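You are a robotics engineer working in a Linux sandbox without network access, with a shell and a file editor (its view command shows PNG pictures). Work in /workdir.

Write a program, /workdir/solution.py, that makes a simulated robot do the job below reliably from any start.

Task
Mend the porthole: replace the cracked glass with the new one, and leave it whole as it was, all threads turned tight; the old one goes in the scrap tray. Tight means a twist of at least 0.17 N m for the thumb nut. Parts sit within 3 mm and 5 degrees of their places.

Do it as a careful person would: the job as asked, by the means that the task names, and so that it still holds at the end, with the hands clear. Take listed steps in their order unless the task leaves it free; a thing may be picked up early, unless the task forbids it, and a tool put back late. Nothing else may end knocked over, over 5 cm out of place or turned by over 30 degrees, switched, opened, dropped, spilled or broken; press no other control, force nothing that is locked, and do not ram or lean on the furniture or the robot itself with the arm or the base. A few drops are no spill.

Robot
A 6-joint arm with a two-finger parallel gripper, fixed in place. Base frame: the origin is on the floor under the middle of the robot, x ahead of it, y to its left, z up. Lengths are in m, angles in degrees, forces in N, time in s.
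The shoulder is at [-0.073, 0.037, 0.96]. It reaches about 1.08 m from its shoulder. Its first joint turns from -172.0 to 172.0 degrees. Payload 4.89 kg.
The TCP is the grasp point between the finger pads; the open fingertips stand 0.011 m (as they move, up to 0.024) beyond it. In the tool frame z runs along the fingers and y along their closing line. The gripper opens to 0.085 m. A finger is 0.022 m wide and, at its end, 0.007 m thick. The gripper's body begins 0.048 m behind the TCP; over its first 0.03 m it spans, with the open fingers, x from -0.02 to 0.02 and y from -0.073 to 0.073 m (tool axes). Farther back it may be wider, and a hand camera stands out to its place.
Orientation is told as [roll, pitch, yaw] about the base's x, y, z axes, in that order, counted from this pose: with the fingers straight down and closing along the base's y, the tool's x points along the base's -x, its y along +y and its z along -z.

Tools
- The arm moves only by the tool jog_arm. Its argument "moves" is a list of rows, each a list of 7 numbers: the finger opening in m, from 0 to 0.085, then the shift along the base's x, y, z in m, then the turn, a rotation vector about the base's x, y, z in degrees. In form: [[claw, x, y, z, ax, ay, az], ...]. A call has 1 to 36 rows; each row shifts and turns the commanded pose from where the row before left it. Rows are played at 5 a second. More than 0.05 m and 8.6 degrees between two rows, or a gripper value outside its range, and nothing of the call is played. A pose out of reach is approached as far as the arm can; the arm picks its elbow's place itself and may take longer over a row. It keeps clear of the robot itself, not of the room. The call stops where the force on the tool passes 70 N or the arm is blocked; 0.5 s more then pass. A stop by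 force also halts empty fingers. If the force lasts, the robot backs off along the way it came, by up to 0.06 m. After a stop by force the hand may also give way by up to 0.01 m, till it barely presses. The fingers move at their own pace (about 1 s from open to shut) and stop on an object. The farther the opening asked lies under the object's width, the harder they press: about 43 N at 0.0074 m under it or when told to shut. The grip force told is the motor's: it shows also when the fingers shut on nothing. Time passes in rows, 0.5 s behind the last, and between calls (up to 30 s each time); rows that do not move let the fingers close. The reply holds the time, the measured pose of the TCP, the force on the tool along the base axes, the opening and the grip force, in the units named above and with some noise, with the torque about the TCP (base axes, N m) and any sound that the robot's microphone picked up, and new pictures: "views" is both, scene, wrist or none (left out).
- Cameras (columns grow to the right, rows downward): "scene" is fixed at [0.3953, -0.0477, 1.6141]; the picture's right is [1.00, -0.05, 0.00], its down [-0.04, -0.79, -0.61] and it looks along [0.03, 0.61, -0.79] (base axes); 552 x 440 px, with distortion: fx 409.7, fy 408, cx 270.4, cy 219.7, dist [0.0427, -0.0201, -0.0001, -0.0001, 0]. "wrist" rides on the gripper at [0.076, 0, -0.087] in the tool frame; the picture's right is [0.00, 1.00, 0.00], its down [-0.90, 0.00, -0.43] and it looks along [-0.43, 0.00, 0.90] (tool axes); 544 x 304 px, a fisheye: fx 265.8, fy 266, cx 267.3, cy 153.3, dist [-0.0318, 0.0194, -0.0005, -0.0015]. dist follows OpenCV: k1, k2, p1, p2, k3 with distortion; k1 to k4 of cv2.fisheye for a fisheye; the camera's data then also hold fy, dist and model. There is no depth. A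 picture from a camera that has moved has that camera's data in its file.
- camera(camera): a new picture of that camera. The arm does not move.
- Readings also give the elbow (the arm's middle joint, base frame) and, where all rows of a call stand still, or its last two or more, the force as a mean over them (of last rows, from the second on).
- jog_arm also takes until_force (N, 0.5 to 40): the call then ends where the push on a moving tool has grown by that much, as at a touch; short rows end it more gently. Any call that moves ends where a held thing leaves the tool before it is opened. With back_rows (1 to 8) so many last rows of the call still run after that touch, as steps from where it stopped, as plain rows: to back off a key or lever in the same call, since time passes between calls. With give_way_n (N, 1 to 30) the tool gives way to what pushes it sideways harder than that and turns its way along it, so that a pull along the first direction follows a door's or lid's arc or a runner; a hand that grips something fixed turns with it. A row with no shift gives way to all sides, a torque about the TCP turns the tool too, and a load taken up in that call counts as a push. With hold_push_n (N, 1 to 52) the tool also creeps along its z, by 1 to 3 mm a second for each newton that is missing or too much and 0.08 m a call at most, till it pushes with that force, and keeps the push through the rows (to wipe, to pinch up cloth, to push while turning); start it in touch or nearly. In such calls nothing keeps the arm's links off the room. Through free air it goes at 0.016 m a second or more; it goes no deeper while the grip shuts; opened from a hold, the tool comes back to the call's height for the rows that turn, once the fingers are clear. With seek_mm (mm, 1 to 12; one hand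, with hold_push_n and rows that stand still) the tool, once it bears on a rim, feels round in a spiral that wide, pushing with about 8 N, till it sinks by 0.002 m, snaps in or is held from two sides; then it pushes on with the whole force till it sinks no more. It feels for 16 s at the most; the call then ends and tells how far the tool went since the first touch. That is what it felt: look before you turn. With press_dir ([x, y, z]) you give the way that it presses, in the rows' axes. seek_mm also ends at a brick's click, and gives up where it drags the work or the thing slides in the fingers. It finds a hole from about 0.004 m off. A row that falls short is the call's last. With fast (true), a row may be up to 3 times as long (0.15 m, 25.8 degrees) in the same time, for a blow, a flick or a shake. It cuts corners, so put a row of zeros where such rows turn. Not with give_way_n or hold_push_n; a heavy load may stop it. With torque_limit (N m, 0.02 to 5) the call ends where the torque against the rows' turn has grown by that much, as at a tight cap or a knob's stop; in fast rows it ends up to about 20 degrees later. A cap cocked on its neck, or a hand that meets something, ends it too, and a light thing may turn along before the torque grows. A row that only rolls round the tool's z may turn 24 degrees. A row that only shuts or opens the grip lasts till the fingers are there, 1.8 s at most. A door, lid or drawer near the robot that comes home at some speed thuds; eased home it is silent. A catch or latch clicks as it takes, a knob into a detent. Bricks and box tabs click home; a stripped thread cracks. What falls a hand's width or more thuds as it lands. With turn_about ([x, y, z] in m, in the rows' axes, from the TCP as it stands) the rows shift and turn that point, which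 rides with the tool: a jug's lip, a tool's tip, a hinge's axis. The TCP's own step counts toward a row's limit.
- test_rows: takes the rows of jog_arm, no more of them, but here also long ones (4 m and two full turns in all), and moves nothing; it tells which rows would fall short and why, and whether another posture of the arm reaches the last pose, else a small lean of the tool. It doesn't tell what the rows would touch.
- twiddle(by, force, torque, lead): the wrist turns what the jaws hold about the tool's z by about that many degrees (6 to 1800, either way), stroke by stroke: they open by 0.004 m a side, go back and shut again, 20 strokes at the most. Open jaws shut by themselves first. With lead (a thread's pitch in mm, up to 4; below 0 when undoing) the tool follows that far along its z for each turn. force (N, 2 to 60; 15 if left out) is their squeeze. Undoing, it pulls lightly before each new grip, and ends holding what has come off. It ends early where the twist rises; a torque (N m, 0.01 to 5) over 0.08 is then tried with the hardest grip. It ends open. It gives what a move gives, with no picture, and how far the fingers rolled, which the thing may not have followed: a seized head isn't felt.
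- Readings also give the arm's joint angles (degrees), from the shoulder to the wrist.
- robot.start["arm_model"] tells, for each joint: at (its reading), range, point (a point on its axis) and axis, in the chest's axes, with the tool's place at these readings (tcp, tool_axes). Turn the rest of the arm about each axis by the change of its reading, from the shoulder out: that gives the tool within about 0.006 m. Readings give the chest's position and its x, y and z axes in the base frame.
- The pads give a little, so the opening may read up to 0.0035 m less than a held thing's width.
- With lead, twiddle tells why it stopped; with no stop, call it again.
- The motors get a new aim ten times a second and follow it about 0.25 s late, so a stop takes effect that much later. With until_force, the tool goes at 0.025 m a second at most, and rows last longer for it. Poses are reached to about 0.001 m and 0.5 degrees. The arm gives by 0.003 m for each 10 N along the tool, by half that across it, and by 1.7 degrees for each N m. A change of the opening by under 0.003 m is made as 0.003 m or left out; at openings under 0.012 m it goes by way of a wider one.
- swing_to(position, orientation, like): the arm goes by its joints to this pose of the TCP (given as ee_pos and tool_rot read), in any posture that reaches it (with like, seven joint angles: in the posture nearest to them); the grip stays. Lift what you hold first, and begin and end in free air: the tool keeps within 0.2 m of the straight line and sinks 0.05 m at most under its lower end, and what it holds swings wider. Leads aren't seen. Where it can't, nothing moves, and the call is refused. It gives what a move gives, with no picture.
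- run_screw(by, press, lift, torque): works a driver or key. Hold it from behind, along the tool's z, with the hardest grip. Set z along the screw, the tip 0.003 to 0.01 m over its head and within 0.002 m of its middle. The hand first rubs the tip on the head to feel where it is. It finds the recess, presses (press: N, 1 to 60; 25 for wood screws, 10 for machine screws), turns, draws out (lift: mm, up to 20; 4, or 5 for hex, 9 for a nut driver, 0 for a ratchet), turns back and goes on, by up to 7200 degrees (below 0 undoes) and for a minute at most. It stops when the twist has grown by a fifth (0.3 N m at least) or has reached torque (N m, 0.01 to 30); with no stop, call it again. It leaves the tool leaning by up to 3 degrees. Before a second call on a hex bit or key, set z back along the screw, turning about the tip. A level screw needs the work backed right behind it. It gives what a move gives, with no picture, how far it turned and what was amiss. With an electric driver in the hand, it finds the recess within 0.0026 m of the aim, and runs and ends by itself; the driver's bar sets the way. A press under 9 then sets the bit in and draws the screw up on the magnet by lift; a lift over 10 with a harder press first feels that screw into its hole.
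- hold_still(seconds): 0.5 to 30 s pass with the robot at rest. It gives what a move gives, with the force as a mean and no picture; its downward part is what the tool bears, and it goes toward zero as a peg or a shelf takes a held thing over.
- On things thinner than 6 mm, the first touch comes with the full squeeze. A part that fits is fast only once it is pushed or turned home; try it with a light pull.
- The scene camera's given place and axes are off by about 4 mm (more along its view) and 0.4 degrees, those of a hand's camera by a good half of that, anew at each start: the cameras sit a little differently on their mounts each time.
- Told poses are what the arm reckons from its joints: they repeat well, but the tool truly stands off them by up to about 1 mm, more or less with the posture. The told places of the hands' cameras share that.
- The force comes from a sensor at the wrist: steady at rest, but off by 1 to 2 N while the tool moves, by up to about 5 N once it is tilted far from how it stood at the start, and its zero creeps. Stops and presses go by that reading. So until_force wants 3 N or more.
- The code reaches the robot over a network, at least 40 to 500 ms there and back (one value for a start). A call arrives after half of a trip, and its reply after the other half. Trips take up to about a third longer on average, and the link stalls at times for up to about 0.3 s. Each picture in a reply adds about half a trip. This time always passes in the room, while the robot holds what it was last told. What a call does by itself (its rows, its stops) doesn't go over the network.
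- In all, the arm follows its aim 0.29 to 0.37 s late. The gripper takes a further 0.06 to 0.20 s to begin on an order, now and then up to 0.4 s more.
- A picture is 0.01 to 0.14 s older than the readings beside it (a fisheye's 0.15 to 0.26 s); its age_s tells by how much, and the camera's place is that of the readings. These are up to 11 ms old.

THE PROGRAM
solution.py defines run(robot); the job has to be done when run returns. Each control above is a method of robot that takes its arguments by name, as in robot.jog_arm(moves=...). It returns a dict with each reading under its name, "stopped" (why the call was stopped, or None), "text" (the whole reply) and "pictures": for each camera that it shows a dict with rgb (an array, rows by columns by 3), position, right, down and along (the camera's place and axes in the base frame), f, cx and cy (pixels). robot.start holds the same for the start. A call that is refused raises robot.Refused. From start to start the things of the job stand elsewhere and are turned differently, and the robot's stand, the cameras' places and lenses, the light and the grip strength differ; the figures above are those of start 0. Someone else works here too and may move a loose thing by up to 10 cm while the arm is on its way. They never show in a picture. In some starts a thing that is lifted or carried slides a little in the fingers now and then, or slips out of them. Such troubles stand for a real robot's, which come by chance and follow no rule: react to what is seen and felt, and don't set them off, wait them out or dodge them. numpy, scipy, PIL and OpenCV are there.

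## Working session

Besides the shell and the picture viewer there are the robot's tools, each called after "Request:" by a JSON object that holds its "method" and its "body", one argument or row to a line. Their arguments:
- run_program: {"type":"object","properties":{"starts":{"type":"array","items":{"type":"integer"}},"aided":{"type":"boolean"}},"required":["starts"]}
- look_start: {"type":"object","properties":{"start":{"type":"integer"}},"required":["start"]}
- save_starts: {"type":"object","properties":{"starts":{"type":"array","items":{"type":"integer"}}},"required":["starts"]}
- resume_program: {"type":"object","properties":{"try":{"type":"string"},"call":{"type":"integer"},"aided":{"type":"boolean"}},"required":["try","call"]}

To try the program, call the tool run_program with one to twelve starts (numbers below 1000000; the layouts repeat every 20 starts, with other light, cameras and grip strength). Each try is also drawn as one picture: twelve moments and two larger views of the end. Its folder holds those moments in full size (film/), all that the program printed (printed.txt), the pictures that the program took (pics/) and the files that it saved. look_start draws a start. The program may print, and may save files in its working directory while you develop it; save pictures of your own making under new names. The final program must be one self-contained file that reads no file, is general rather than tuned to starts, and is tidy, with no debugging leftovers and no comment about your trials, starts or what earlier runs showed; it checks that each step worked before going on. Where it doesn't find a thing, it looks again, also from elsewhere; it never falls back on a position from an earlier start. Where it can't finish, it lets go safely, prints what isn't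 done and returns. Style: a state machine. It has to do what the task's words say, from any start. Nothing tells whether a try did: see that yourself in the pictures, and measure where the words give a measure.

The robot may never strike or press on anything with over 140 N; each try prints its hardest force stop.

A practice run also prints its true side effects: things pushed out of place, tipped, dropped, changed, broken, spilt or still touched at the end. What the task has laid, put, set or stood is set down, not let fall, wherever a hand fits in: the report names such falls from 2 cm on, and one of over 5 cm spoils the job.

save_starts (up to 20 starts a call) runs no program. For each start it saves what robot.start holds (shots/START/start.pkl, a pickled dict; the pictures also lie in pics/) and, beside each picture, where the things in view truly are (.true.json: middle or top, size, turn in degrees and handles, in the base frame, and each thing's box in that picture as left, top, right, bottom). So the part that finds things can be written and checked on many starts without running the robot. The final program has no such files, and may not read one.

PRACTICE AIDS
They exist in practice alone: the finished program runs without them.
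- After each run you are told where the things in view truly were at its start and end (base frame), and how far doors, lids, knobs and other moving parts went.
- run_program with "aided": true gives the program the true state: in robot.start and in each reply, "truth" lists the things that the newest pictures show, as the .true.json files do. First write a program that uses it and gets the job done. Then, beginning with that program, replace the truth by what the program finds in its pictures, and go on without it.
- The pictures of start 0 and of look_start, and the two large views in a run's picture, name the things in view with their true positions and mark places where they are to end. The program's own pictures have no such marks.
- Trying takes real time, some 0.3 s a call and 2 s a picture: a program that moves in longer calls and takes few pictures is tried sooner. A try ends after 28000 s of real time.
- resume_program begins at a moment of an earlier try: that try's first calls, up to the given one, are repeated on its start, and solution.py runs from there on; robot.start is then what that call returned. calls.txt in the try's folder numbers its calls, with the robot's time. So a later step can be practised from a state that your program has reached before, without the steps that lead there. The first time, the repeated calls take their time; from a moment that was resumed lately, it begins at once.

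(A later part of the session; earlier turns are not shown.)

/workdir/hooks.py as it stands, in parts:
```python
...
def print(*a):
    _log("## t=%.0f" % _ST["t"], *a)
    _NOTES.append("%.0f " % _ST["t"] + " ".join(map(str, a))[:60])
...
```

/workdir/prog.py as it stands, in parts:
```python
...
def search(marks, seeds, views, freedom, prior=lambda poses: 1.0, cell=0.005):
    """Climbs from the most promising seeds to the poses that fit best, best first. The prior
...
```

Request:
{"method": "run_program", "body": {
  "starts": [421,423,424,428,430,432,434,435,436,437,438,439],
  "aided": true
}}

```text
start 421: the program ran to its end; ended at 3026 s after 1975 calls; force stops 0; side effects: none; picture: runs/029_start421/film.png
truly, at the start (base frame, m): porthole frame middle [0.531, 0.366, 0.774], turned -84.0 degrees; glass middle [0.69, 0.198, 0.758], turned -148.0 degrees; porthole gasket middle [0.531, 0.366, 0.783], turned -84.0 degrees; porthole bezel middle [0.543, 0.367, 0.792], turned -84.0 degrees; porthole guard middle [0.543, 0.367, 0.806], turned -84.0 degrees; thumb nut middle [0.578, 0.371, 0.807], turned -84.0 degrees; thumb nut middle [0.504, 0.405, 0.807], turned -84.0 degrees; thumb nut middle [0.512, 0.324, 0.807], turned -84.0 degrees; cracked glass middle [0.531, 0.366, 0.776], turned -84.0 degrees; scrap top [0.621, 0.577, 0.744], turned -106.0 degrees; scrap tray middle [0.621, 0.577, 0.756], turned -106.0 degrees
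truly, at the end (base frame, m): porthole frame middle [0.53, 0.367, 0.774], turned -85.0 degrees; glass middle [0.531, 0.368, 0.776], turned -143.0 degrees; porthole gasket middle [0.531, 0.367, 0.783], turned -85.0 degrees; porthole bezel middle [0.543, 0.368, 0.792], turned -85.0 degrees; porthole guard middle [0.542, 0.369, 0.806], turned -85.0 degrees; thumb nut middle [0.577, 0.372, 0.807], turned -38.0 degrees; thumb nut middle [0.503, 0.406, 0.807], turned 153.0 degrees; thumb nut middle [0.511, 0.325, 0.807], turned 91.0 degrees; cracked glass middle [0.621, 0.578, 0.752], turned -106.0 degrees; scrap top [0.621, 0.577, 0.744], turned -106.0 degrees; scrap tray middle [0.621, 0.577, 0.756], turned -106.0 degrees; porthole parts board middle [0.691, 0.132, 0.745], turned -92.0 degrees; leaflet middle [0.948, 0.351, 0.873], turned -89.0 degrees; duster middle [0.698, 0.719, 0.76], its own corners [[0.58, 0.724, 0.741], [0.701, 0.778, 0.741], [0.81, 0.639, 0.765], [0.778, 0.733, 0.758]], 21% lying open; white plug middle [0.596, -0.015, 0.746], turned -90.0 degrees
cpu 80 15 notes; 3023 Not done: retighten nuts, test nuts

start 423: the program ran to its end; ended at 3017 s after 1957 calls; force stops 0; side effects: none; picture: runs/029_start423/film.png
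truly, at the start (base frame, m): porthole frame middle [0.708, 0.563, 0.774], turned -92.0 degrees; glass middle [0.513, 0.438, 0.756], turned 106.0 degrees; porthole gasket middle [0.708, 0.563, 0.783], turned -92.0 degrees; porthole bezel middle [0.72, 0.562, 0.792], turned -92.0 degrees; porthole guard middle [0.72, 0.562, 0.806], turned -92.0 degrees; thumb nut middle [0.755, 0.561, 0.807], turned -92.0 degrees; thumb nut middle [0.686, 0.604, 0.807], turned -92.0 degrees; thumb nut middle [0.683, 0.523, 0.807], turned -92.0 degrees; cracked glass middle [0.708, 0.563, 0.776], turned -92.0 degrees; scrap top [0.523, 0.766, 0.744], turned -82.0 degrees; white plug middle [0.546, 0.185, 0.746], turned -90.0 degrees; white plug middle [0.546, 0.155, 0.746], turned -90.0 degrees; red plug middle [0.548, 0.125, 0.746], turned -90.0 degrees; red plug middle [0.548, 0.095, 0.746], turned -90.0 degrees; orange plug middle [0.548, 0.065, 0.746], turned -90.0 degrees; white lead middle [0.648, 0.17, 0.743]
truly, at the end (base frame, m): porthole frame middle [0.708, 0.563, 0.774], turned -92.0 degrees; glass middle [0.707, 0.563, 0.776], turned 103.0 degrees; porthole gasket middle [0.706, 0.563, 0.783], turned -93.0 degrees; porthole bezel middle [0.72, 0.563, 0.792], turned -92.0 degrees; porthole guard middle [0.719, 0.563, 0.806], turned -92.0 degrees; thumb nut middle [0.755, 0.562, 0.807], turned -151.0 degrees; thumb nut middle [0.686, 0.605, 0.807], turned -172.0 degrees; thumb nut middle [0.683, 0.524, 0.807], turned 135.0 degrees; cracked glass middle [0.523, 0.767, 0.752], turned 7.0 degrees; scrap top [0.523, 0.766, 0.744], turned -82.0 degrees; leaflet middle [0.915, 0.535, 0.873], turned -90.0 degrees; porthole parts board middle [0.637, 0.332, 0.745], turned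 -87.0 degrees; scrap tray middle [0.523, 0.766, 0.756], turned -82.0 degrees; white lead middle [0.648, 0.17, 0.743]; white plug middle [0.546, 0.185, 0.746], turned -90.0 degrees; duster middle [0.648, 0.919, 0.76], its own corners [[0.53, 0.924, 0.741], [0.651, 0.978, 0.741], [0.76, 0.839, 0.765], [0.728, 0.933, 0.758]], 21% lying open
cpu 77 16 notes; 3014 Not done: test nuts

start 424: the program ran to its end; ended at 2040 s after 633 calls; force stops 0; side effects: none; picture: runs/029_start424/film.png
truly, at the start (base frame, m): porthole frame middle [0.678, 0.577, 0.774], turned -91.0 degrees; glass middle [0.551, 0.432, 0.754], turned 103.0 degrees; porthole gasket middle [0.678, 0.577, 0.783], turned -91.0 degrees; porthole bezel middle [0.689, 0.577, 0.792], turned -91.0 degrees; porthole guard middle [0.689, 0.577, 0.806], turned -91.0 degrees; thumb nut middle [0.725, 0.577, 0.807], turned -91.0 degrees; thumb nut middle [0.655, 0.618, 0.807], turned -91.0 degrees; thumb nut middle [0.654, 0.537, 0.807], turned -91.0 degrees; cracked glass middle [0.678, 0.577, 0.776], turned -91.0 degrees; scrap top [0.599, 0.773, 0.744], turned -89.0 degrees; white plug middle [0.596, 0.185, 0.746], turned -90.0 degrees; white plug middle [0.596, 0.155, 0.746], turned -90.0 degrees; red plug middle [0.598, 0.125, 0.746], turned -90.0 degrees; red plug middle [0.598, 0.095, 0.746], turned -90.0 degrees; orange plug middle [0.598, 0.065, 0.746], turned -90.0 degrees; orange plug middle [0.598, 0.035, 0.746], turned -90.0 degrees
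truly, at the end (base frame, m): porthole frame middle [0.678, 0.577, 0.774], turned -91.0 degrees; glass middle [0.677, 0.577, 0.776], turned 104.0 degrees; porthole gasket middle [0.558, 0.627, 0.744], turned -99.0 degrees; porthole bezel middle [0.457, 0.704, 0.744], turned -94.0 degrees; porthole guard middle [0.49, 0.561, 0.75], turned -91.0 degrees; thumb nut middle [0.561, 0.577, 0.747], turned -60.0 degrees; thumb nut middle [0.559, 0.627, 0.747], turned -52.0 degrees; thumb nut middle [0.558, 0.529, 0.747], turned -47.0 degrees; cracked glass middle [0.599, 0.771, 0.752], turned -91.0 degrees; scrap top [0.599, 0.773, 0.744], turned -89.0 degrees; scrap tray middle [0.599, 0.773, 0.756], turned -89.0 degrees; porthole parts board middle [0.675, 0.33, 0.745], turned -90.0 degrees; leaflet middle [0.939, 0.545, 0.873], turned -88.0 degrees; duster middle [0.698, 0.919, 0.76], its own corners [[0.58, 0.924, 0.741], [0.701, 0.978, 0.741], [0.81, 0.839, 0.765], [0.778, 0.933, 0.758]], 21% lying open; white plug middle [0.596, 0.185, 0.746], turned -90.0 degrees; white lead middle [0.698, 0.17, 0.743]
cpu 174 93 notes; 2035 Not done: fit gasket, fit bezel, fit guard, fit nuts, tighte

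start 428: the program ran to its end; ended at 2855 s after 1393 calls; force stops 0; side effects: none; picture: runs/029_start428/film.png
truly, at the start (base frame, m): porthole frame middle [0.722, 0.415, 0.774], turned -79.0 degrees; glass middle [0.65, 0.243, 0.758], turned -75.0 degrees; porthole gasket middle [0.722, 0.415, 0.783], turned -79.0 degrees; porthole bezel middle [0.733, 0.417, 0.792], turned -79.0 degrees; porthole guard middle [0.733, 0.417, 0.806], turned -79.0 degrees; thumb nut middle [0.768, 0.424, 0.807], turned -79.0 degrees; thumb nut middle [0.691, 0.451, 0.807], turned -79.0 degrees; thumb nut middle [0.706, 0.371, 0.807], turned -79.0 degrees; cracked glass middle [0.721, 0.415, 0.776], turned -79.0 degrees; scrap top [0.665, 0.61, 0.744], turned -82.0 degrees
truly, at the end (base frame, m): porthole frame middle [0.721, 0.415, 0.774], turned -80.0 degrees; glass middle [0.721, 0.415, 0.776], turned -156.0 degrees; porthole gasket middle [0.721, 0.415, 0.783], turned -79.0 degrees; porthole bezel middle [0.733, 0.418, 0.792], turned -79.0 degrees; porthole guard middle [0.732, 0.418, 0.806], turned -79.0 degrees; thumb nut middle [0.767, 0.424, 0.807], turned 45.0 degrees; thumb nut middle [0.69, 0.451, 0.807], turned 89.0 degrees; thumb nut middle [0.705, 0.371, 0.807], turned 179.0 degrees; cracked glass middle [0.666, 0.605, 0.752], turned -84.0 degrees; scrap top [0.665, 0.61, 0.744], turned -82.0 degrees; leaflet middle [0.97, 0.436, 0.873], turned -87.0 degrees; scrap tray middle [0.665, 0.61, 0.756], turned -82.0 degrees; porthole parts board middle [0.675, 0.18, 0.745], turned -90.0 degrees; duster middle [0.698, 0.769, 0.76], its own corners [[0.58, 0.774, 0.741], [0.701, 0.828, 0.741], [0.81, 0.689, 0.765], [0.778, 0.783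, 0.758]], 21% lying open
cpu 80 15 notes; 2850 Done: the porthole has its new glass and is tight; the old g

start 430: the program ran to its end; ended at 2231 s after 1165 calls; force stops 0; side effects: none; picture: runs/029_start430/film.png
truly, at the start (base frame, m): porthole frame middle [0.708, 0.461, 0.774], turned -97.0 degrees; glass middle [0.543, 0.343, 0.757], turned 120.0 degrees; porthole gasket middle [0.708, 0.461, 0.783], turned -97.0 degrees; porthole bezel middle [0.719, 0.459, 0.792], turned -97.0 degrees; porthole guard middle [0.719, 0.459, 0.806], turned -97.0 degrees; thumb nut middle [0.754, 0.455, 0.807], turned -97.0 degrees; thumb nut middle [0.689, 0.504, 0.807], turned -97.0 degrees; thumb nut middle [0.68, 0.423, 0.807], turned -97.0 degrees; cracked glass middle [0.707, 0.461, 0.776], turned -97.0 degrees; scrap top [0.573, 0.67, 0.744], turned -103.0 degrees; porthole parts board middle [0.625, 0.23, 0.745], turned -90.0 degrees; white plug middle [0.546, 0.085, 0.746], turned -90.0 degrees; white plug middle [0.546, 0.055, 0.746], turned -90.0 degrees; red plug middle [0.548, 0.025, 0.746], turned -90.0 degrees; white lead middle [0.648, 0.07, 0.743]; red plug middle [0.548, -0.005, 0.746], turned -90.0 degrees
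truly, at the end (base frame, m): porthole frame middle [0.707, 0.461, 0.774], turned -97.0 degrees; glass middle [0.707, 0.461, 0.776], turned 22.0 degrees; porthole gasket middle [0.707, 0.461, 0.783], turned -96.0 degrees; porthole bezel middle [0.719, 0.46, 0.792], turned -96.0 degrees; porthole guard middle [0.719, 0.46, 0.806], turned -96.0 degrees; thumb nut middle [0.754, 0.456, 0.807], turned 54.0 degrees; thumb nut middle [0.688, 0.504, 0.807], turned -37.0 degrees; thumb nut middle [0.679, 0.423, 0.807], turned 103.0 degrees; cracked glass middle [0.572, 0.67, 0.752], turned -103.0 degrees; scrap top [0.573, 0.67, 0.744], turned -103.0 degrees; leaflet middle [0.925, 0.405, 0.873], turned -88.0 degrees; scrap tray middle [0.573, 0.67, 0.756], turned -103.0 degrees; porthole parts board middle [0.625, 0.23, 0.745], turned -90.0 degrees; duster middle [0.648, 0.819, 0.76], its own corners [[0.53, 0.824, 0.741], [0.651, 0.878, 0.741], [0.76, 0.739, 0.765], [0.728, 0.833, 0.758]], 21% lying open
cpu 99 8 notes; 2227 Done: the porthole has its new glass and is tight; the old g

start 432: the program ran to its end; ended at 3049 s after 946 calls; force stops 0; side effects: none; picture: runs/029_start432/film.png
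truly, at the start (base frame, m): porthole frame middle [0.641, 0.427, 0.774], turned -85.0 degrees; glass middle [0.651, 0.276, 0.758], turned -47.0 degrees; porthole gasket middle [0.641, 0.427, 0.783], turned -85.0 degrees; porthole bezel middle [0.653, 0.428, 0.792], turned -85.0 degrees; porthole guard middle [0.653, 0.428, 0.806], turned -85.0 degrees; thumb nut middle [0.688, 0.431, 0.807], turned -85.0 degrees; thumb nut middle [0.615, 0.466, 0.807], turned -85.0 degrees; thumb nut middle [0.621, 0.385, 0.807], turned -85.0 degrees; cracked glass middle [0.641, 0.427, 0.776], turned -85.0 degrees; scrap top [0.619, 0.616, 0.744], turned -97.0 degrees; porthole parts board middle [0.643, 0.196, 0.745], turned -94.0 degrees; white plug middle [0.546, 0.035, 0.746], turned -90.0 degrees; scrap tray middle [0.619, 0.616, 0.756], turned -97.0 degrees; white plug middle [0.546, 0.005, 0.746], turned -90.0 degrees
truly, at the end (base frame, m): porthole frame middle [0.641, 0.427, 0.774], turned -85.0 degrees; glass middle [0.651, 0.276, 0.758], turned -47.0 degrees; porthole gasket middle [0.466, 0.543, 0.744], turned -85.0 degrees; porthole bezel middle [0.478, 0.544, 0.752], turned -85.0 degrees; porthole guard middle [0.454, 0.348, 0.75], turned -86.0 degrees; thumb nut middle [0.769, 0.42, 0.747], turned -55.0 degrees; thumb nut middle [0.514, 0.467, 0.747], turned -49.0 degrees; thumb nut middle [0.522, 0.387, 0.747], turned -56.0 degrees; cracked glass middle [0.625, 0.53, 0.766], turned 176.0 degrees; scrap top [0.619, 0.62, 0.744], turned -96.0 degrees; scrap tray middle [0.619, 0.62, 0.756], turned -96.0 degrees; leaflet middle [0.916, 0.396, 0.873], turned -88.0 degrees; porthole parts board middle [0.643, 0.196, 0.745], turned -94.0 degrees; duster middle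 [0.648, 0.769, 0.76], its own corners [[0.53, 0.774, 0.741], [0.651, 0.828, 0.741], [0.76, 0.689, 0.765], [0.728, 0.783, 0.758]], 21% lying open
cpu 476 27 notes; 3045 Not done: scrap old glass, fit new glass, fit gasket, fit be

start 434: the program ran to its end; ended at 1971 s after 773 calls; force stops 0; side effects: none; picture: runs/029_start434/film.png
truly, at the start (base frame, m): porthole frame middle [0.626, 0.568, 0.774], turned -89.0 degrees; glass middle [0.678, 0.424, 0.758], turned -135.0 degrees; porthole gasket middle [0.626, 0.568, 0.783], turned -89.0 degrees; porthole bezel middle [0.637, 0.568, 0.792], turned -89.0 degrees; porthole guard middle [0.637, 0.568, 0.806], turned -89.0 degrees; thumb nut middle [0.673, 0.568, 0.807], turned -89.0 degrees; thumb nut middle [0.601, 0.608, 0.807], turned -89.0 degrees; thumb nut middle [0.603, 0.526, 0.807], turned -89.0 degrees; cracked glass middle [0.625, 0.568, 0.776], turned -89.0 degrees; scrap top [0.591, 0.764, 0.744], turned -63.0 degrees; porthole parts board middle [0.625, 0.33, 0.745], turned -90.0 degrees; white plug middle [0.546, 0.185, 0.746], turned -90.0 degrees; white plug middle [0.546, 0.155, 0.746], turned -90.0 degrees; white lead middle [0.648, 0.17, 0.743]; red plug middle [0.548, 0.125, 0.746], turned -90.0 degrees; red plug middle [0.548, 0.095, 0.746], turned -90.0 degrees
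truly, at the end (base frame, m): porthole frame middle [0.625, 0.567, 0.774], turned -89.0 degrees; glass middle [0.626, 0.568, 0.776], turned -130.0 degrees; porthole gasket middle [0.625, 0.567, 0.783], turned -89.0 degrees; porthole bezel middle [0.637, 0.568, 0.792], turned -89.0 degrees; porthole guard middle [0.637, 0.568, 0.806], turned -88.0 degrees; thumb nut middle [0.672, 0.568, 0.807], turned 146.0 degrees; thumb nut middle [0.601, 0.608, 0.807], turned 132.0 degrees; thumb nut middle [0.602, 0.526, 0.807], turned 116.0 degrees; cracked glass middle [0.58, 0.759, 0.752], turned -64.0 degrees; scrap top [0.591, 0.764, 0.744], turned -63.0 degrees; scrap tray middle [0.591, 0.764, 0.756], turned -63.0 degrees; porthole parts board middle [0.625, 0.33, 0.745], turned -90.0 degrees; leaflet middle [0.892, 0.414, 0.873], turned -99.0 degrees; duster middle [0.648, 0.919, 0.76], its own corners [[0.53, 0.924, 0.741], [0.651, 0.978, 0.741], [0.76, 0.839, 0.765], [0.728, 0.933, 0.758]], 21% lying open; white plug middle [0.546, 0.185, 0.746], turned -90.0 degrees
cpu 53 6 notes; 1966 Done: the porthole has its new glass and is tight; the old g

start 435: the program ran to its end; ended at 2313 s after 1308 calls; force stops 0; side effects: none; picture: runs/029_start435/film.png
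truly, at the start (base frame, m): porthole frame middle [0.637, 0.472, 0.774], turned -95.0 degrees; glass middle [0.673, 0.3, 0.758], turned -155.0 degrees; porthole gasket middle [0.637, 0.472, 0.783], turned -95.0 degrees; porthole bezel middle [0.649, 0.471, 0.792], turned -95.0 degrees; porthole guard middle [0.649, 0.471, 0.806], turned -95.0 degrees; thumb nut middle [0.684, 0.468, 0.807], turned -95.0 degrees; thumb nut middle [0.617, 0.515, 0.807], turned -95.0 degrees; thumb nut middle [0.61, 0.434, 0.807], turned -95.0 degrees; cracked glass middle [0.637, 0.472, 0.776], turned -95.0 degrees; scrap top [0.592, 0.66, 0.744], turned -109.0 degrees; red plug middle [0.548, -0.005, 0.746], turned -90.0 degrees; red plug middle [0.548, 0.025, 0.746], turned -90.0 degrees; orange plug middle [0.548, -0.035, 0.746], turned -90.0 degrees; white plug middle [0.546, 0.055, 0.746], turned -90.0 degrees; orange plug middle [0.548, -0.065, 0.746], turned -90.0 degrees; white plug middle [0.546, 0.085, 0.746], turned -90.0 degrees
truly, at the end (base frame, m): porthole frame middle [0.636, 0.473, 0.774], turned -95.0 degrees; glass middle [0.637, 0.474, 0.776], turned -163.0 degrees; porthole gasket middle [0.637, 0.473, 0.783], turned -95.0 degrees; porthole bezel middle [0.649, 0.472, 0.792], turned -94.0 degrees; porthole guard middle [0.648, 0.473, 0.806], turned -93.0 degrees; thumb nut middle [0.683, 0.47, 0.807], turned 82.0 degrees; thumb nut middle [0.616, 0.516, 0.807], turned 116.0 degrees; thumb nut middle [0.61, 0.435, 0.807], turned 110.0 degrees; cracked glass middle [0.592, 0.661, 0.752], turned -12.0 degrees; scrap top [0.592, 0.66, 0.744], turned -109.0 degrees; scrap tray middle [0.592, 0.66, 0.756], turned -109.0 degrees; leaflet middle [0.904, 0.422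, 0.873], turned -87.0 degrees; porthole parts board middle [0.654, 0.241, 0.745], turned -89.0 degrees; duster middle [0.648, 0.819, 0.76], its own corners [[0.53, 0.824, 0.741], [0.651, 0.878, 0.741], [0.76, 0.739, 0.765], [0.728, 0.833, 0.758]], 21% lying open
cpu 64 8 notes; 2309 Done: the porthole has its new glass and is tight; the old g

start 436: the program ran to its end; ended at 2540 s after 1345 calls; force stops 0; side effects: none; picture: runs/029_start436/film.png
truly, at the start (base frame, m): porthole frame middle [0.592, 0.374, 0.774], turned -81.0 degrees; glass middle [0.596, 0.219, 0.758], turned 134.0 degrees; porthole gasket middle [0.592, 0.374, 0.783], turned -81.0 degrees; porthole bezel middle [0.604, 0.375, 0.792], turned -81.0 degrees; porthole guard middle [0.604, 0.375, 0.806], turned -81.0 degrees; thumb nut middle [0.638, 0.381, 0.807], turned -81.0 degrees; thumb nut middle [0.562, 0.41, 0.807], turned -81.0 degrees; thumb nut middle [0.575, 0.33, 0.807], turned -81.0 degrees; cracked glass middle [0.592, 0.374, 0.776], turned -81.0 degrees; scrap top [0.621, 0.565, 0.744], turned -96.0 degrees; scrap tray middle [0.621, 0.565, 0.756], turned -96.0 degrees
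truly, at the end (base frame, m): porthole frame middle [0.592, 0.374, 0.774], turned -81.0 degrees; glass middle [0.592, 0.375, 0.776], turned 127.0 degrees; porthole gasket middle [0.592, 0.374, 0.783], turned 145.0 degrees; porthole bezel middle [0.604, 0.376, 0.792], turned -82.0 degrees; porthole guard middle [0.603, 0.376, 0.806], turned -80.0 degrees; thumb nut middle [0.638, 0.381, 0.807], turned 51.0 degrees; thumb nut middle [0.562, 0.411, 0.807], turned 85.0 degrees; thumb nut middle [0.575, 0.33, 0.807], turned -112.0 degrees; cracked glass middle [0.621, 0.565, 0.752], turned -97.0 degrees; scrap top [0.621, 0.565, 0.744], turned -96.0 degrees; scrap tray middle [0.621, 0.565, 0.756], turned -96.0 degrees; porthole parts board middle [0.664, 0.126, 0.745], turned -92.0 degrees; leaflet middle [0.931, 0.317, 0.873], turned -81.0 degrees; duster middle [0.698, 0.719, 0.76], its own corners [[0.58, 0.724, 0.741], [0.701, 0.778, 0.741], [0.81, 0.639, 0.765], [0.778, 0.733, 0.758]], 21% lying open; white plug middle [0.596, -0.015, 0.746], turned -90.0 degrees
cpu 93 12 notes; 2536 Done: the porthole has its new glass and is tight; the old g

start 437: the program ran to its end; ended at 2402 s after 2481 calls; force stops 0; side effects: none; picture: runs/029_start437/film.png
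truly, at the start (base frame, m): porthole frame middle [0.616, 0.567, 0.774], turned -101.0 degrees; glass middle [0.676, 0.403, 0.758], turned -72.0 degrees; porthole gasket middle [0.616, 0.567, 0.783], turned -101.0 degrees; porthole bezel middle [0.627, 0.565, 0.792], turned -101.0 degrees; porthole guard middle [0.627, 0.565, 0.806], turned -101.0 degrees; thumb nut middle [0.662, 0.558, 0.807], turned -101.0 degrees; thumb nut middle [0.601, 0.612, 0.807], turned -101.0 degrees; thumb nut middle [0.585, 0.532, 0.807], turned -101.0 degrees; cracked glass middle [0.616, 0.567, 0.776], turned -101.0 degrees; scrap top [0.597, 0.762, 0.744], turned -75.0 degrees; porthole parts board middle [0.663, 0.328, 0.745], turned -88.0 degrees; white plug middle [0.596, 0.185, 0.746], turned -90.0 degrees
truly, at the end (base frame, m): porthole frame middle [0.616, 0.567, 0.774], turned -101.0 degrees; glass middle [0.616, 0.568, 0.776], turned -83.0 degrees; porthole gasket middle [0.616, 0.567, 0.783], turned -101.0 degrees; porthole bezel middle [0.628, 0.565, 0.792], turned -101.0 degrees; porthole guard middle [0.627, 0.565, 0.806], turned -101.0 degrees; thumb nut middle [0.785, 0.627, 0.747], turned -172.0 degrees; thumb nut middle [0.503, 0.616, 0.747], turned -68.0 degrees; thumb nut middle [0.487, 0.537, 0.747], turned -72.0 degrees; cracked glass middle [0.599, 0.763, 0.752], turned -76.0 degrees; scrap top [0.597, 0.762, 0.744], turned -75.0 degrees; scrap tray middle [0.597, 0.762, 0.756], turned -75.0 degrees; porthole parts board middle [0.663, 0.328, 0.745], turned -88.0 degrees; leaflet middle [0.936, 0.525, 0.873], turned -83.0 degrees; duster middle [0.698, 0.919, 0.76], its own corners [[0.58, 0.924, 0.741], [0.701, 0.978, 0.741], [0.81, 0.839, 0.765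], [0.778, 0.933, 0.758]], 21% lying open; white plug middle [0.596, 0.185, 0.746], turned -90.0 degrees
cpu 217 93 notes; 2398 Not done: fit nuts, tighten nuts, retighten nuts, test nuts

start 438: the program ran to its end; ended at 3036 s after 1975 calls; force stops 0; side effects: none; picture: runs/029_start438/film.png
truly, at the start (base frame, m): porthole frame middle [0.681, 0.416, 0.774], turned -74.0 degrees; glass middle [0.709, 0.248, 0.758], turned -108.0 degrees; porthole gasket middle [0.681, 0.416, 0.783], turned -74.0 degrees; porthole bezel middle [0.692, 0.419, 0.792], turned -74.0 degrees; porthole guard middle [0.692, 0.419, 0.806], turned -74.0 degrees; thumb nut middle [0.726, 0.429, 0.807], turned -74.0 degrees; thumb nut middle [0.647, 0.449, 0.807], turned -74.0 degrees; thumb nut middle [0.67, 0.37, 0.807], turned -74.0 degrees; cracked glass middle [0.681, 0.416, 0.776], turned -74.0 degrees; scrap top [0.641, 0.618, 0.744], turned -77.0 degrees; white plug middle [0.596, 0.005, 0.746], turned -90.0 degrees; white plug middle [0.596, 0.035, 0.746], turned -90.0 degrees; red plug middle [0.598, -0.025, 0.746], turned -90.0 degrees; white lead middle [0.698, 0.02, 0.743]; red plug middle [0.598, -0.055, 0.746], turned -90.0 degrees; red lead middle [0.698, -0.04, 0.743]
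truly, at the end (base frame, m): porthole frame middle [0.68, 0.416, 0.774], turned -74.0 degrees; glass middle [0.681, 0.417, 0.776], turned -107.0 degrees; porthole gasket middle [0.681, 0.417, 0.783], turned -74.0 degrees; porthole bezel middle [0.692, 0.42, 0.792], turned -74.0 degrees; porthole guard middle [0.692, 0.42, 0.806], turned -73.0 degrees; thumb nut middle [0.726, 0.429, 0.807], turned 40.0 degrees; thumb nut middle [0.647, 0.449, 0.807], turned 135.0 degrees; thumb nut middle [0.669, 0.371, 0.807], turned 119.0 degrees; cracked glass middle [0.641, 0.618, 0.752], turned -77.0 degrees; scrap top [0.641, 0.618, 0.744], turned -77.0 degrees; scrap tray middle [0.641, 0.618, 0.756], turned -77.0 degrees; leaflet middle [0.941, 0.347, 0.873], turned -82.0 degrees; porthole parts board middle [0.675, 0.18, 0.745], turned -90.0 degrees; duster middle [0.698, 0.769, 0.76], its own corners [[0.58, 0.774, 0.741], [0.701, 0.828, 0.741], [0.81, 0.689, 0.765], [0.778, 0.783, 0.758]], 21% lying open; white plug middle [0.596, 0.035, 0.746], turned -90.0 degrees
cpu 54 11 notes; 3032 Not done: test nuts

start 439: the program ran to its end; ended at 2355 s after 1356 calls; force stops 0; side effects: none; picture: runs/029_start439/film.png
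truly, at the start (base frame, m): porthole frame middle [0.511, 0.456, 0.774], turned -82.0 degrees; glass middle [0.507, 0.294, 0.756], turned -133.0 degrees; porthole gasket middle [0.511, 0.456, 0.783], turned -82.0 degrees; porthole bezel middle [0.523, 0.458, 0.792], turned -82.0 degrees; porthole guard middle [0.523, 0.458, 0.806], turned -82.0 degrees; thumb nut middle [0.558, 0.463, 0.807], turned -82.0 degrees; thumb nut middle [0.482, 0.493, 0.807], turned -82.0 degrees; thumb nut middle [0.494, 0.413, 0.807], turned -82.0 degrees; cracked glass middle [0.511, 0.456, 0.776], turned -82.0 degrees; scrap top [0.596, 0.674, 0.744], turned -99.0 degrees
truly, at the end (base frame, m): porthole frame middle [0.511, 0.457, 0.774], turned -82.0 degrees; glass middle [0.511, 0.457, 0.776], turned -56.0 degrees; porthole gasket middle [0.511, 0.457, 0.783], turned -82.0 degrees; porthole bezel middle [0.523, 0.459, 0.792], turned -82.0 degrees; porthole guard middle [0.522, 0.459, 0.806], turned -81.0 degrees; thumb nut middle [0.557, 0.463, 0.807], turned 97.0 degrees; thumb nut middle [0.482, 0.494, 0.807], turned 127.0 degrees; thumb nut middle [0.493, 0.413, 0.807], turned 94.0 degrees; cracked glass middle [0.597, 0.674, 0.752], turned -102.0 degrees; scrap top [0.596, 0.674, 0.744], turned -99.0 degrees; scrap tray middle [0.596, 0.674, 0.756], turned -99.0 degrees; porthole parts board middle [0.625, 0.23, 0.745], turned -90.0 degrees; leaflet middle [0.887, 0.326, 0.873], turned -96.0 degrees; white plug middle [0.546, 0.085, 0.746], turned -90.0 degrees; duster middle [0.648, 0.819, 0.76], its own corners [[0.53, 0.824, 0.741], [0.651, 0.878, 0.741], [0.76, 0.739, 0.765], [0.728, 0.833, 0.758]], 21% lying open
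cpu 66 8 notes; 2352 Done: the porthole has its new glass and is tight; the old g
```

```bash
cd /workdir; for s in 421 423 428 430 434 435 436 438 439; do echo == $s; grep -E "^PROF|not yet" runs/029_start$s/log.txt | sed -E 's/PROF COUNT //; s/\[80[0-9], 80[0-9], 80[0-9]\] //; s/\[\(.*\)\] //; s/## t=[0-9]+ test nuts: the (...).*/!\1/; s/, /,/g' | tr '\n' ' '; echo; done
```

```text
== 421
stalled [68,213,39] t=1328 !sec again [68,256,38] t=1489 !sec again [64,256,35] t=1625 !sec again [20,262,41] t=1772 !fir again [79,301,27] t=1949 !sec again [79,303,24] t=2094 !sec again [78,304,29] t=2233 !sec again [63,304,34] t=2394 !sec again [61,305,29] t=2573 !fir again [62,322,24] t=2724 !fir again [63,318,24] t=2855 !fir again [63,322,23] t=2994 !fir 
== 423
stalled [301,68,-99] t=1360 !fir again [316,73,-104] t=1510 !sec again [304,95,22] t=1754 !thi again [311,77,22] t=1896 !fir again [316,74,22] t=2049 !sec again [306,97,22] t=2210 !sec again [306,96,22] t=2357 !thi again [312,76,22] t=2504 !sec again [308,97,22] t=2684 !thi again [312,76,22] t=2831 !sec again [307,97,22] t=3010 
== 428
stalled [58,34,19] t=1529 !fir again [79,29,20] t=1690 !thi again [80,32,22] t=1874 !thi again [80,24,22] t=2042 !thi again [80,27,23] t=2220 !thi again [56,18,59] t=2432 !fir again [57,29,49] t=2616 !fir again [61,28,44] t=2792 DONE [67,29,48] t=2846 
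== 430
stalled [64,24,-6] t=1405 !sec again [94,27,-5] t=1558 !sec again [59,56,-8] t=1698 !thi again [59,49,38] t=1860 !fir again [63,43,38] t=2022 !fir again [93,39,34] t=2172 DONE [92,38,37] t=2223 
== 434
stalled [34,34,-1] t=1476 !fir again [67,28,-3] t=1665 !thi again [63,23,31] t=1895 DONE [67,23,32] t=1960 
== 435
stalled [69,39,-6] t=1233 !thi again [67,34,-3] t=1408 !thi again [66,32,41] t=1588 DONE [66,32,42] t=1634 stalled [21,40,-1] t=1919 !thi again [66,32,38] t=2092 !fir again [69,36,32] t=2251 DONE [69,37,33] t=2305 
== 436
stalled [58,34,37] t=1501 !fir again [61,33,36] t=1644 DONE [61,33,36] t=1698 stalled [61,33,-8] t=2003 !sec again [60,35,-8] t=2160 !thi again [59,34,37] t=2322 !fir again [61,32,36] t=2481 DONE [61,31,36] t=2532 
== 438
stalled [59,44,20] t=1120 !fir again [81,40,19] t=1267 !sec again [72,44,19] t=1441 !sec again [72,61,-25] t=1586 DONE [75,62,19] t=1655 stalled [77,57,-20] t=1823 !thi again [71,61,20] t=1976 !thi again [71,61,20] t=2117 !thi again [72,60,20] t=2264 !thi again [72,44,20] t=2424 !thi again [81,43,21] t=2624 !thi again [77,42,21] t=2832 !thi again [79,43,21] t=3028 
== 439
stalled [57,29,38] t=1219 !fir again [59,28,38] t=1354 !sec again [57,32,36] t=1505 !thi again [55,29,40] t=1658 !thi again [54,27,40] t=1808 DONE [55,28,56] t=1852 stalled [58,28,40] t=2160 !thi again [57,27,56] t=2301 DONE [58,28,56] t=2348 
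```

```bash
cd /workdir && cat > t2.py <<'EOF'
import re,sys
for s in sys.argv[1:]:
    print('==',s); line=''
    for l in open('runs/%s/log.txt'%s):
        if l.startswith('PROF COUNT'):
            print(line); line=re.search(r'\[.*?\]',l).group(0).replace(' ','')
        m=re.match(r'STRAIN (\w+) nut 30 idle (\S+) most (\S+): (.*)',l)
        if m: line+=' %s(%s):%s'%('ABC'[['first','second','third'].index(m[1])],m[2][-2:],','.join(m[4].replace('-','').split()[:3]))
    print(line)
EOF
python3 t2.py 029_start423 029_start438 029_start421 029_start428 029_start439 029_start430 029_start436
```

```text
== 029_start423

[301,68,-99] A(02):17,11,10
[316,73,-104] A(02):8,10,13 B(02):2,6,8
[304,95,22] B(03):8,6,12 C(03):3,6,1
[311,77,22] C(02):9,16,17 A(02):4,11,13
[316,74,22] A(02):4,11,14 B(02):8,10,14
[306,97,22] B(03):6,3,11
[306,96,22] B(03):6,5,12 C(02):2,2,2
[312,76,22] C(02):5,13,21 A(03):2,11,14 B(03):10,9,9
[308,97,22] B(02):7,6,15 C(03):1,2,7
[312,76,22] C(02):4,11,18 A(02):13,14,14 B(02):11,8,7
[307,97,22]
== 029_start438

[59,44,20] A(01):11,15,13
[81,40,19] A(01):19,34 B(01):14,8,12
[72,44,19] B(01):9,16,8
[72,61,-25] B(01):19,23 C(00):4,12,29 A(00):13,27
[75,62,19]
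[77,57,-20] B(00):19,26 C(00):14,13,14
[71,61,20] C(01):17,16,13
[71,61,20] C(00):15,11,13
[72,60,20] C(01):16,13,11
[72,44,20] C(01):13,15,12
[81,43,21] C(01):19,15,11
[77,42,21] C(01):7,18,15
[79,43,21]
== 029_start421

[68,213,39] A(00):26 B(00):3,2,1
[68,256,38] B(03):2,3,1
[64,256,35] B(03):2,0,0
[20,262,41] B(04):6,3,1 C(04):7,12,29 A(04):7,7,3
[79,301,27] A(07):22 B(06):3,8,4
[79,303,24] B(05):10,10,8
[78,304,29] B(05):12,14,7
[63,304,34] B(06):14,13,11
[61,305,29] B(05):8,24 C(04):26 A(05):7,9,6
[62,322,24] A(03):6,8,6
[63,318,24] A(03):9,3,7
[63,322,23] A(04):10,10,6
== 029_start428

[58,34,19] A(05):15,11,5
[79,29,20] A(05):15 B(06):24 C(06):6,3,4
[80,32,22] C(05):9,6,5
[80,24,22] C(05):8,3,3
[80,27,23] C(06):6,4,2
[56,18,59] C(07):26 A(07):12,12,2
[57,29,49] A(08):9,6,5
[61,28,44] A(07):21 B(07):15 C(07):15
[67,29,48]
== 029_start439

[57,29,38] A(01):15,18,15
[59,28,38] A(01):20 B(01):19,15,9
[57,32,36] B(00):24 C(02):16,9,10
[55,29,40] C(00):18,13,2
[54,27,40] C(01):21 A(01):19 B(01):21
[55,28,56]
[58,28,40] C(01):16,11,11
[57,27,56] C(01):32 A(01):16,21 B(01):20
[58,28,56]
== 029_start430

[64,24,-6] A(01):19 B(01):5,18,8
[94,27,-5] B(02):15,14,10
[59,56,-8] B(01):11,27 C(01):1,5,4
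[59,49,38] C(02):16,27 A(01):5,10,7
[63,43,38] A(02):11,8,4
[93,39,34] A(02):19 B(02):23 C(01):19
[92,38,37]
== 029_start436

[58,34,37] A(03):10,17,16
[61,33,36] A(04):19 B(04):14,20 C(04):22
[61,33,36]
[61,33,-8] A(05):17 B(04):15,14,14
[60,35,-8] B(04):20 C(04):1,0,1
[59,34,37] C(04):11,21 A(04):12,14,13
[61,32,36] A(03):22 B(03):13,18 C(03):10,3,21
[61,31,36]
```

```bash
cd /workdir && for r in $(ls runs | cut -d_ -f1 | uniq); do echo -n "$r:$(ls -d runs/${r}_* | wc -l):$(cat runs/${r}_*/log.txt 2>/dev/null | grep -c '^PROF') "; done; echo; for f in x_exp.py x_exp2.py x_exp3.py; do echo "--- $f"; cut -c1-200 $f | head -32; done
```

```text
002:1:0 003:1:0 004:2:0 005:4:0 006:1:0 007:3:14 008:10:0 009:1:9 010:1:0 011:1:0 012:2:0 013:1:0 014:1:0 015:8:0 016:1:21 017:5:86 018:12:0 019:6:67 020:10:178 021:8:147 022:10:348 023:12:452 024:12:730 025:1:0 026:1:0 027:12:88 028:12:0 029:12:81 
--- x_exp.py
def _nuts(job, tag):
    job.arm.opening = WIDE
    job.bench.check(job.bench.frame)
    out = []
    for n in job.bench.nuts:
        t = min([t for t in _ST["truth"] if t["name"] == "thumb nut"], key=lambda t: np.linalg.norm(np.array(t["centre"]) - n.where[:3, 3]))
        out.append("%d z%.0f" % (t["yaw"], 1000 * t["centre"][2]))
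    _log("NUTS", tag, out, [(t["name"][9:], t["centre"][2], t["tilt"]) for t in _ST["truth"] if t["name"] in ("porthole guard", "porthole gasket", "porthole bezel")])
def _prof(job, nut, total, step, wrist, limit=9):
    sp, arm = job.spanner, job.arm
    sp.go_to(nut, wrist); arm.set_fingers(nut.squeeze); out = []
    for _ in range(int(abs(total / step))):
        sp.stroke(nut, np.sign(total) * step); tz = arm.reading["wrist_torque"][2]; out.append("%d" % round(100 * tz))
        if abs(tz) > limit: break
    _log("PROF", nut.name, total, " ".join(out))
def _exp(job):
    sp, nuts = job.spanner, job.bench.nuts
    _nuts(job, "start")
    for nut in nuts:
        _prof(job, nut, 150, 5, 160); sp.stroke(nut, 160); sp.let_go()
    _nuts(job, "loose")
    for total in (-100, -50, -50, -50, -40, -40):
        for nut in nuts:
            _prof(job, nut, total, 5, -60); sp.let_go()
        _nuts(job, "round")
    return None
Job.find_new_glass = _exp
--- x_exp2.py
def _nuts(job, tag):
    job.arm.opening = WIDE
    job.bench.check(job.bench.frame)
    out = []
    for n in job.bench.nuts:
        t = min([t for t in _ST["truth"] if t["name"] == "thumb nut"], key=lambda t: np.linalg.norm(np.array(t["centre"]) - n.where[:3, 3]))
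        out.append("%d z%.0f" % (t["yaw"], 1000 * t["centre"][2]))
    _log("NUTS", tag, out, [(t["name"][9:], t["centre"][2], t["tilt"]) for t in _ST["truth"] if t["name"] in ("porthole guard", "porthole gasket", "porthole bezel")])
def _prof(job, nut, total, step, wrist, limit=9):
    sp, arm = job.spanner, job.arm
    sp.go_to(nut, wrist); arm.set_fingers(nut.squeeze); out = []
    for _ in range(int(abs(total / step))):
        sp.stroke(nut, np.sign(total) * step); tz = arm.reading["wrist_torque"][2]; out.append("%d" % round(100 * tz))
        if abs(tz) > limit: break
    _log("PROF", nut.name, total, " ".join(out))

def _turn(job, nut, angle):
    sp = job.spanner
    sp.go_to(nut, 160 if angle > 0 else -160); sp.stroke(nut, angle); sp.let_go()
def _break(job, tag):
    for nut in job.bench.nuts:
        _prof(job, nut, 20, 5, 0); _prof(job, nut, -35, 5, job.arm.wrist) if False else None
        out = []
        for _ in range(7):
            job.spanner.stroke(nut, -5); out.append(round(100 * job.arm.reading["wrist_torque"][2]))
        _log("PROF fwd", out); job.spanner.let_go()
    _nuts(job, tag)
def _offset(job, lead):
    sp, nuts = job.spanner, job.bench.nuts
    _nuts(job, "start")
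    for nut in nuts: _turn(job, nut, 200)
    _turn(job, nuts[0], -lead)
--- x_exp3.py

def _show(job, tag):
    job.arm.opening = WIDE
    job.bench.check(job.bench.frame)
    out = []
    for n in job.bench.nuts:
        if not n.fitted: out.append("-"); continue
        t = min([t for t in _ST["truth"] if t["name"] == "thumb nut"], key=lambda t: np.linalg.norm(np.array(t["centre"]) - n.where[:3, 3]))
        out.append("%d z%.0f" % (t["yaw"], 1000 * t["centre"][2]))
    _log("PROF NUTS", tag, out, [(t["name"][9:], t["centre"], t["tilt"]) for t in _ST["truth"] if t["name"] in ("porthole guard", "porthole gasket", "porthole bezel")])
_CNT = {}
def _stroke(self, nut, angle, *a, f=Spanner.stroke, **k):
    w = self.arm.wrist; r = f(self, nut, angle, *a, **k); _CNT[nut] = _CNT.get(nut, 0) + self.arm.wrist - w; return r
Spanner.stroke = _stroke
def _prof(job, nut, total, step, limit=0.4, go=True):
    sp, arm = job.spanner, job.arm
    if go: sp.go_to(nut, -160 if total < 0 else 160)
    out = []; c = _CNT.get(nut, 0)
    for _ in range(int(abs(total / step))):
        sp.stroke(nut, np.sign(total) * step); tz = arm.reading["wrist_torque"][2] - sp.idle; out.append("%d" % round(100 * tz))
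        if abs(tz) > limit: break
    _log("PROF", nut.name, "from %.0f to %.0f:" % (c, _CNT[nut]), " ".join(out), "Fz", arm.reading["ft_force"][2]); return abs(tz) > limit
def _thread(job, nut):
    arm, bench, handler, spanner = job.arm, job.bench, job.handler, job.spanner
    bench.look_at(nut); handler.take(nut)
    start = raised(nut.seat, THREAD * PITCH)
    h = handler.insert(start, 0.0018, arm.heading(apply(bench.frame.where, start[:3, 3])) + 155)
    spanner.turns_out[nut] = THREAD; _CNT[nut] = 0
    _log("PROF catches", nut.name, "%.1f" % (1000 * h), spanner.catches(nut))
    handler.held, nut.fitted = None, True
    spanner.run_down(nut); spanner.let_go(); bench.check(bench.frame)
def _seat(job, nut, more=1):
```

```bash
cd /workdir && for d in runs/007_* ; do echo == $d; grep -E "^PROF|^NUTS" $d/log.txt | sed -E "s/PROF //; s/ nut//; s/\[\(.*//" | cut -c1-140 | head -24; done | head -52; echo; for d in runs/009_*; do echo == $d; grep -E "^PROF|^NUTS" $d/log.txt | sed -E "s/PROF //; s/ nut//; s/\[\(.*//" | cut -c1-140; done
```

```text
== runs/007_start0
-26:-0.10 -25:-0.17 -23:-0.25 -21:-0.26 -19:-0.24 -17:-0.26 -15:-0.22 -13:-0.20 -11:-0.18 -8:-0.17
2:-0.07 12:-0.02 22:-0.03 31:-0.01 42:-0.01 52:-0.02 62:-0.02 72:-0.02
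62:0.03 52:0.03 42:0.03 32:0.03 22:0.04
19:0.03 16:0.04 13:0.03 10:0.03 7:0.03 4:0.06 1:0.09 -2:0.11 -5:0.14 -8:0.18 -11:0.21 -14:0.24 -17:0.28 -20:0.28 -23:0.33
-25:0.47 -28:0.45 -31:0.45 -35:0.37 -38:0.32 -41:0.27 -44:0.22 -47:0.15 -50:0.20 -53:0.35 -55:0.48 -58:0.48 -62:0.41 -64:0.38 -68:0.31 -71:0
== runs/007_start1
117:0.04 111:0.03 106:0.03 99:0.03 93:0.05 88:0.08 82:0.16 76:0.19 70:0.26
123:0.04 117:0.04 111:0.03 105:0.03 99:0.05 93:0.04 87:0.09 82:0.16 76:0.23 69:0.21 63:0.08 58:0.26
116:0.05 110:0.08 104:0.06 98:0.04 92:0.05 85:0.05 80:0.04 74:0.11 68:0.18 62:0.27
22:0.27
28:0.26
21:0.26
== runs/007_start2
29:0.29
34:0.16 32:0.09 30:0.14 28:0.23 26:0.31
27:0.28

== runs/009_start152
178:0.05 172:0.05 167:0.06 161:0.12 155:0.18 149:0.34
-176:0.06 178:0.35
178:0.12 172:0.16 166:0.18 160:0.18 154:0.29
121:0.27 117:0.20 112:0.08 108:0.11 105:0.13 100:0.14 96:0.13 92:0.17 88:0.18 85:0.21 81:0.26 77:0.32
126:0.11 122:0.24 118:0.34
120:0.27 116:0.27 111:0.19 107:0.12 103:0.10 99:0.27 96:0.42
-72:-0.12 -68:-0.19 -64:-0.18 -60:-0.17 -56:-0.11 -52:-0.10 -48:-0.08 -44:-0.07 -40:-0.07 -36:-0.05 -32:-0.27 -28:-0.07
-8:-0.03 12:-0.02 32:-0.01 52:-0.02 72:-0.02
-28:0.23 -31:0.23 -34:0.06 -37:0.09 -40:0.09 -43:0.10 -46:0.10 -49:0.11 -52:0.15 -55:0.16 -58:0.18 -61:0.18 -64:0.20 -67:0.22 -70:0.26 -73:0
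```

```bash
cd /workdir && for f in x_exp4.py x_exp5.py x_exp6.py x_exp7.py x_exp8.py; do echo "--- $f"; sed -n '/^def _exp/,$p' $f | cut -c1-170 | head -22; done; cut -c1-170 x_lib.py | tail -12
```

```text
--- x_exp4.py
--- x_exp5.py
--- x_exp6.py
--- x_exp7.py
--- x_exp8.py
    out = []
    for n in job.bench.nuts:
        t = min([t for t in _ST["truth"] if t["name"] == "thumb nut"], key=lambda t: np.linalg.norm(np.array(t["centre"]) - n.where[:3, 3]))
        out.append("%d z%.0f" % (t["yaw"], 1000 * t["centre"][2]))
    _log("NUTS", tag, out, [(t["name"][9:], t["centre"][2], t["tilt"]) for t in _ST["truth"] if t["name"] in ("porthole guard", "porthole gasket", "porthole bezel")])
def _prof(job, nut, total, step, wrist, limit=9):
    sp, arm = job.spanner, job.arm
    sp.go_to(nut, wrist); arm.set_fingers(nut.squeeze); out = []
    for _ in range(int(abs(total / step))):
        sp.stroke(nut, np.sign(total) * step); tz = arm.reading["wrist_torque"][2]; out.append("%d" % round(100 * tz))
        if abs(tz) > limit: break
    _log("PROF", nut.name, total, " ".join(out))
```

```bash
cd /workdir && wc -c x_exp[3-8].py; tail -n +33 x_exp3.py | cut -c1-170; for f in x_exp4.py x_exp5.py; do echo "--- $f"; tail -n 22 $f | cut -c1-170; done
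```

```text
 4075 x_exp3.py
 5138 x_exp4.py
 4665 x_exp5.py
 6002 x_exp6.py
 4051 x_exp7.py
 5389 x_exp8.py
29320 total
    for _ in range(more):
        hit = _prof(job, nut, -320, 5 if more == 1 else 10)
        if hit: _prof(job, nut, 20, 5, go=False); _prof(job, nut, -40, 5, go=False)
        job.spanner.let_go(); _show(job, "seat")
        if hit: break
    job.spanner.turns_out[nut] = 0.0
def _aside(job, *parts):
    for part in parts:
        if part is job.bench.guard: job.bench.survey()
        while not job.put_aside(part): pass
def _refit(job, part):
    job.bench.look_at(part); job.fit(part, 0.003)
def _E1(job):
    nut = job.bench.nuts[0]; _show(job, "start")
    for _ in range(3): _aside(job, nut); _thread(job, nut); _seat(job, nut)
def _all(job):
    for nut in job.bench.nuts: _thread(job, nut); _seat(job, nut)
def _E2(job): _show(job, "start"); _aside(job, *job.bench.nuts); _all(job)
def _E3(job):
    b = job.bench; _show(job, "start"); _aside(job, *b.nuts, b.guard)
    _thread(job, b.nuts[0]); _seat(job, b.nuts[0], 7)
def _E4(job):
    b = job.bench; _show(job, "start"); _aside(job, *b.nuts, b.guard); _refit(job, b.guard); _all(job)
def _E6(job):
    b = job.bench; _show(job, "start"); _aside(job, *b.nuts, b.guard, b.bezel); b.gasket.fitted = False
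    _refit(job, b.bezel); _refit(job, b.guard); _all(job)
def _E5(job):
    arm, sp = job.arm, job.spanner
    _show(job, "down")
    for r in range(2):
        for nut in job.bench.nuts:
            sp.go_to(nut, -100)
            arm.reading = o = arm.robot.twiddle(by=500, force=20, torque=0.3, lead=1); arm.aim = arm.hand
            _log("PROF twiddle", o["text"].replace("\n", " | ")[:700]); sp.turns_out[nut] = 0.0; sp.let_go()
        _show(job, "twiddled")
    for nut in job.bench.nuts: _prof(job, nut, 30, 5); sp.let_go()
_EARLY = {0: _E1, 1: _E2, 2: _E3, 3: _E4, 6: _E6}
def _rn(self, f=Job.remove_nuts):
    return _EARLY[_layout()](self) if _layout() in _EARLY else f(self)
_rn.__name__ = "remove_nuts"; Job.remove_nuts = _rn
def _tn(self): _E5(self)
_tn.__name__ = "tighten_nuts"; Job.tighten_nuts = _tn
def _fg(self): return self.find_tray
_fg.__name__ = "find_new_glass"
def _fg2(self, f=Job.find_new_glass): return self.find_tray if _layout() in _EARLY else f(self)
_fg2.__name__ = "find_new_glass"; Job.find_new_glass = _fg2
TIME_LIMIT = 1400
--- x_exp4.py
        b.new_glass, b.old_glass = b.old_glass, b.new_glass
        return j.fit_new_glass
_after("remove_bezel", _old)
def _fng(self):
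    b, h = self.bench, self.handler; glass = b.new_glass; mode = _MODE[_layout()]
    b.look_at(glass)
    t = min([t for t in _ST["truth"] if "glass" in t["name"]], key=lambda t: np.linalg.norm(np.array(t["centre"]) - glass.where[:3, 3]))
    h.take(glass); yaw = yaw_of(b.frame.where)
    if mode in ("yaw", "old", "oldturned"):
        yaw += wrap(yaw_of(self.arm.aim) + (yaw - 90) - t["yaw"] - yaw, 180) + (20 if mode == "oldturned" else 0)
    h.insert(glass.seat, 0.0022, yaw); h.release(); b.confirm_seat(glass)
    _log("PROF glass", mode, [(t["name"], t["centre"], t["yaw"]) for t in _ST["truth"] if "glass" in t["name"] or "frame" in t["name"]])
    _touch(self, GLASS, "glass after", _P())
    return self.fit_bezel
_fng.__name__ = "fit_new_glass"; Job.fit_new_glass = _fng
_after("fit_bezel", lambda j: _ring(j, "bezel after"))
def _guard(j):
    _touch(j, KNOB, "knob after", _P())
    for nut in j.bench.nuts: _thread(j, nut); _seat(j, nut)
    _touch(j, KNOB, "knob end"); _ST["stop"] = "fit_nuts"
_after("fit_guard", _guard)
TIME_LIMIT = 1500
--- x_exp5.py
        for nut in nuts:
            if not nut.fitted: _thread(job, nut)
        for total in (-100, -20, -20, -20, -20, -30, -30, -30, -45, -45):
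            for nut in nuts: _prof(job, nut, total, 5, limit=9); job.spanner.let_go()
            _show(job, "round")
    elif mode == "twiddle":
        for nut in nuts:
            if not nut.fitted: _thread(job, nut); _tw(job, nut, 1500)
        for nut in nuts: _tw(job, nut, 500)
        for nut in nuts: _prof(job, nut, 40, 5, limit=9); job.spanner.let_go()
    else:
        _thread(job, nuts[0]); _deep(job, nuts[0], 6)
Job.fit_nuts = fit_nuts
def _old(j):
    if _MODE[_layout()] == "parked":
        while not j.put_aside(j.bench.old_glass): pass
        return j.fit_nuts
_after("remove_bezel", _old)
_after("scrap_old_glass", lambda j: j.fit_nuts if _MODE[_layout()] == "noglass" else None)
_after("fit_new_glass", lambda j: j.fit_nuts if _MODE[_layout()] == "glassonly" else None)
_after("fit_bezel", lambda j: j.fit_nuts if _MODE[_layout()] == "noguard" else None)
TIME_LIMIT = 1100
```

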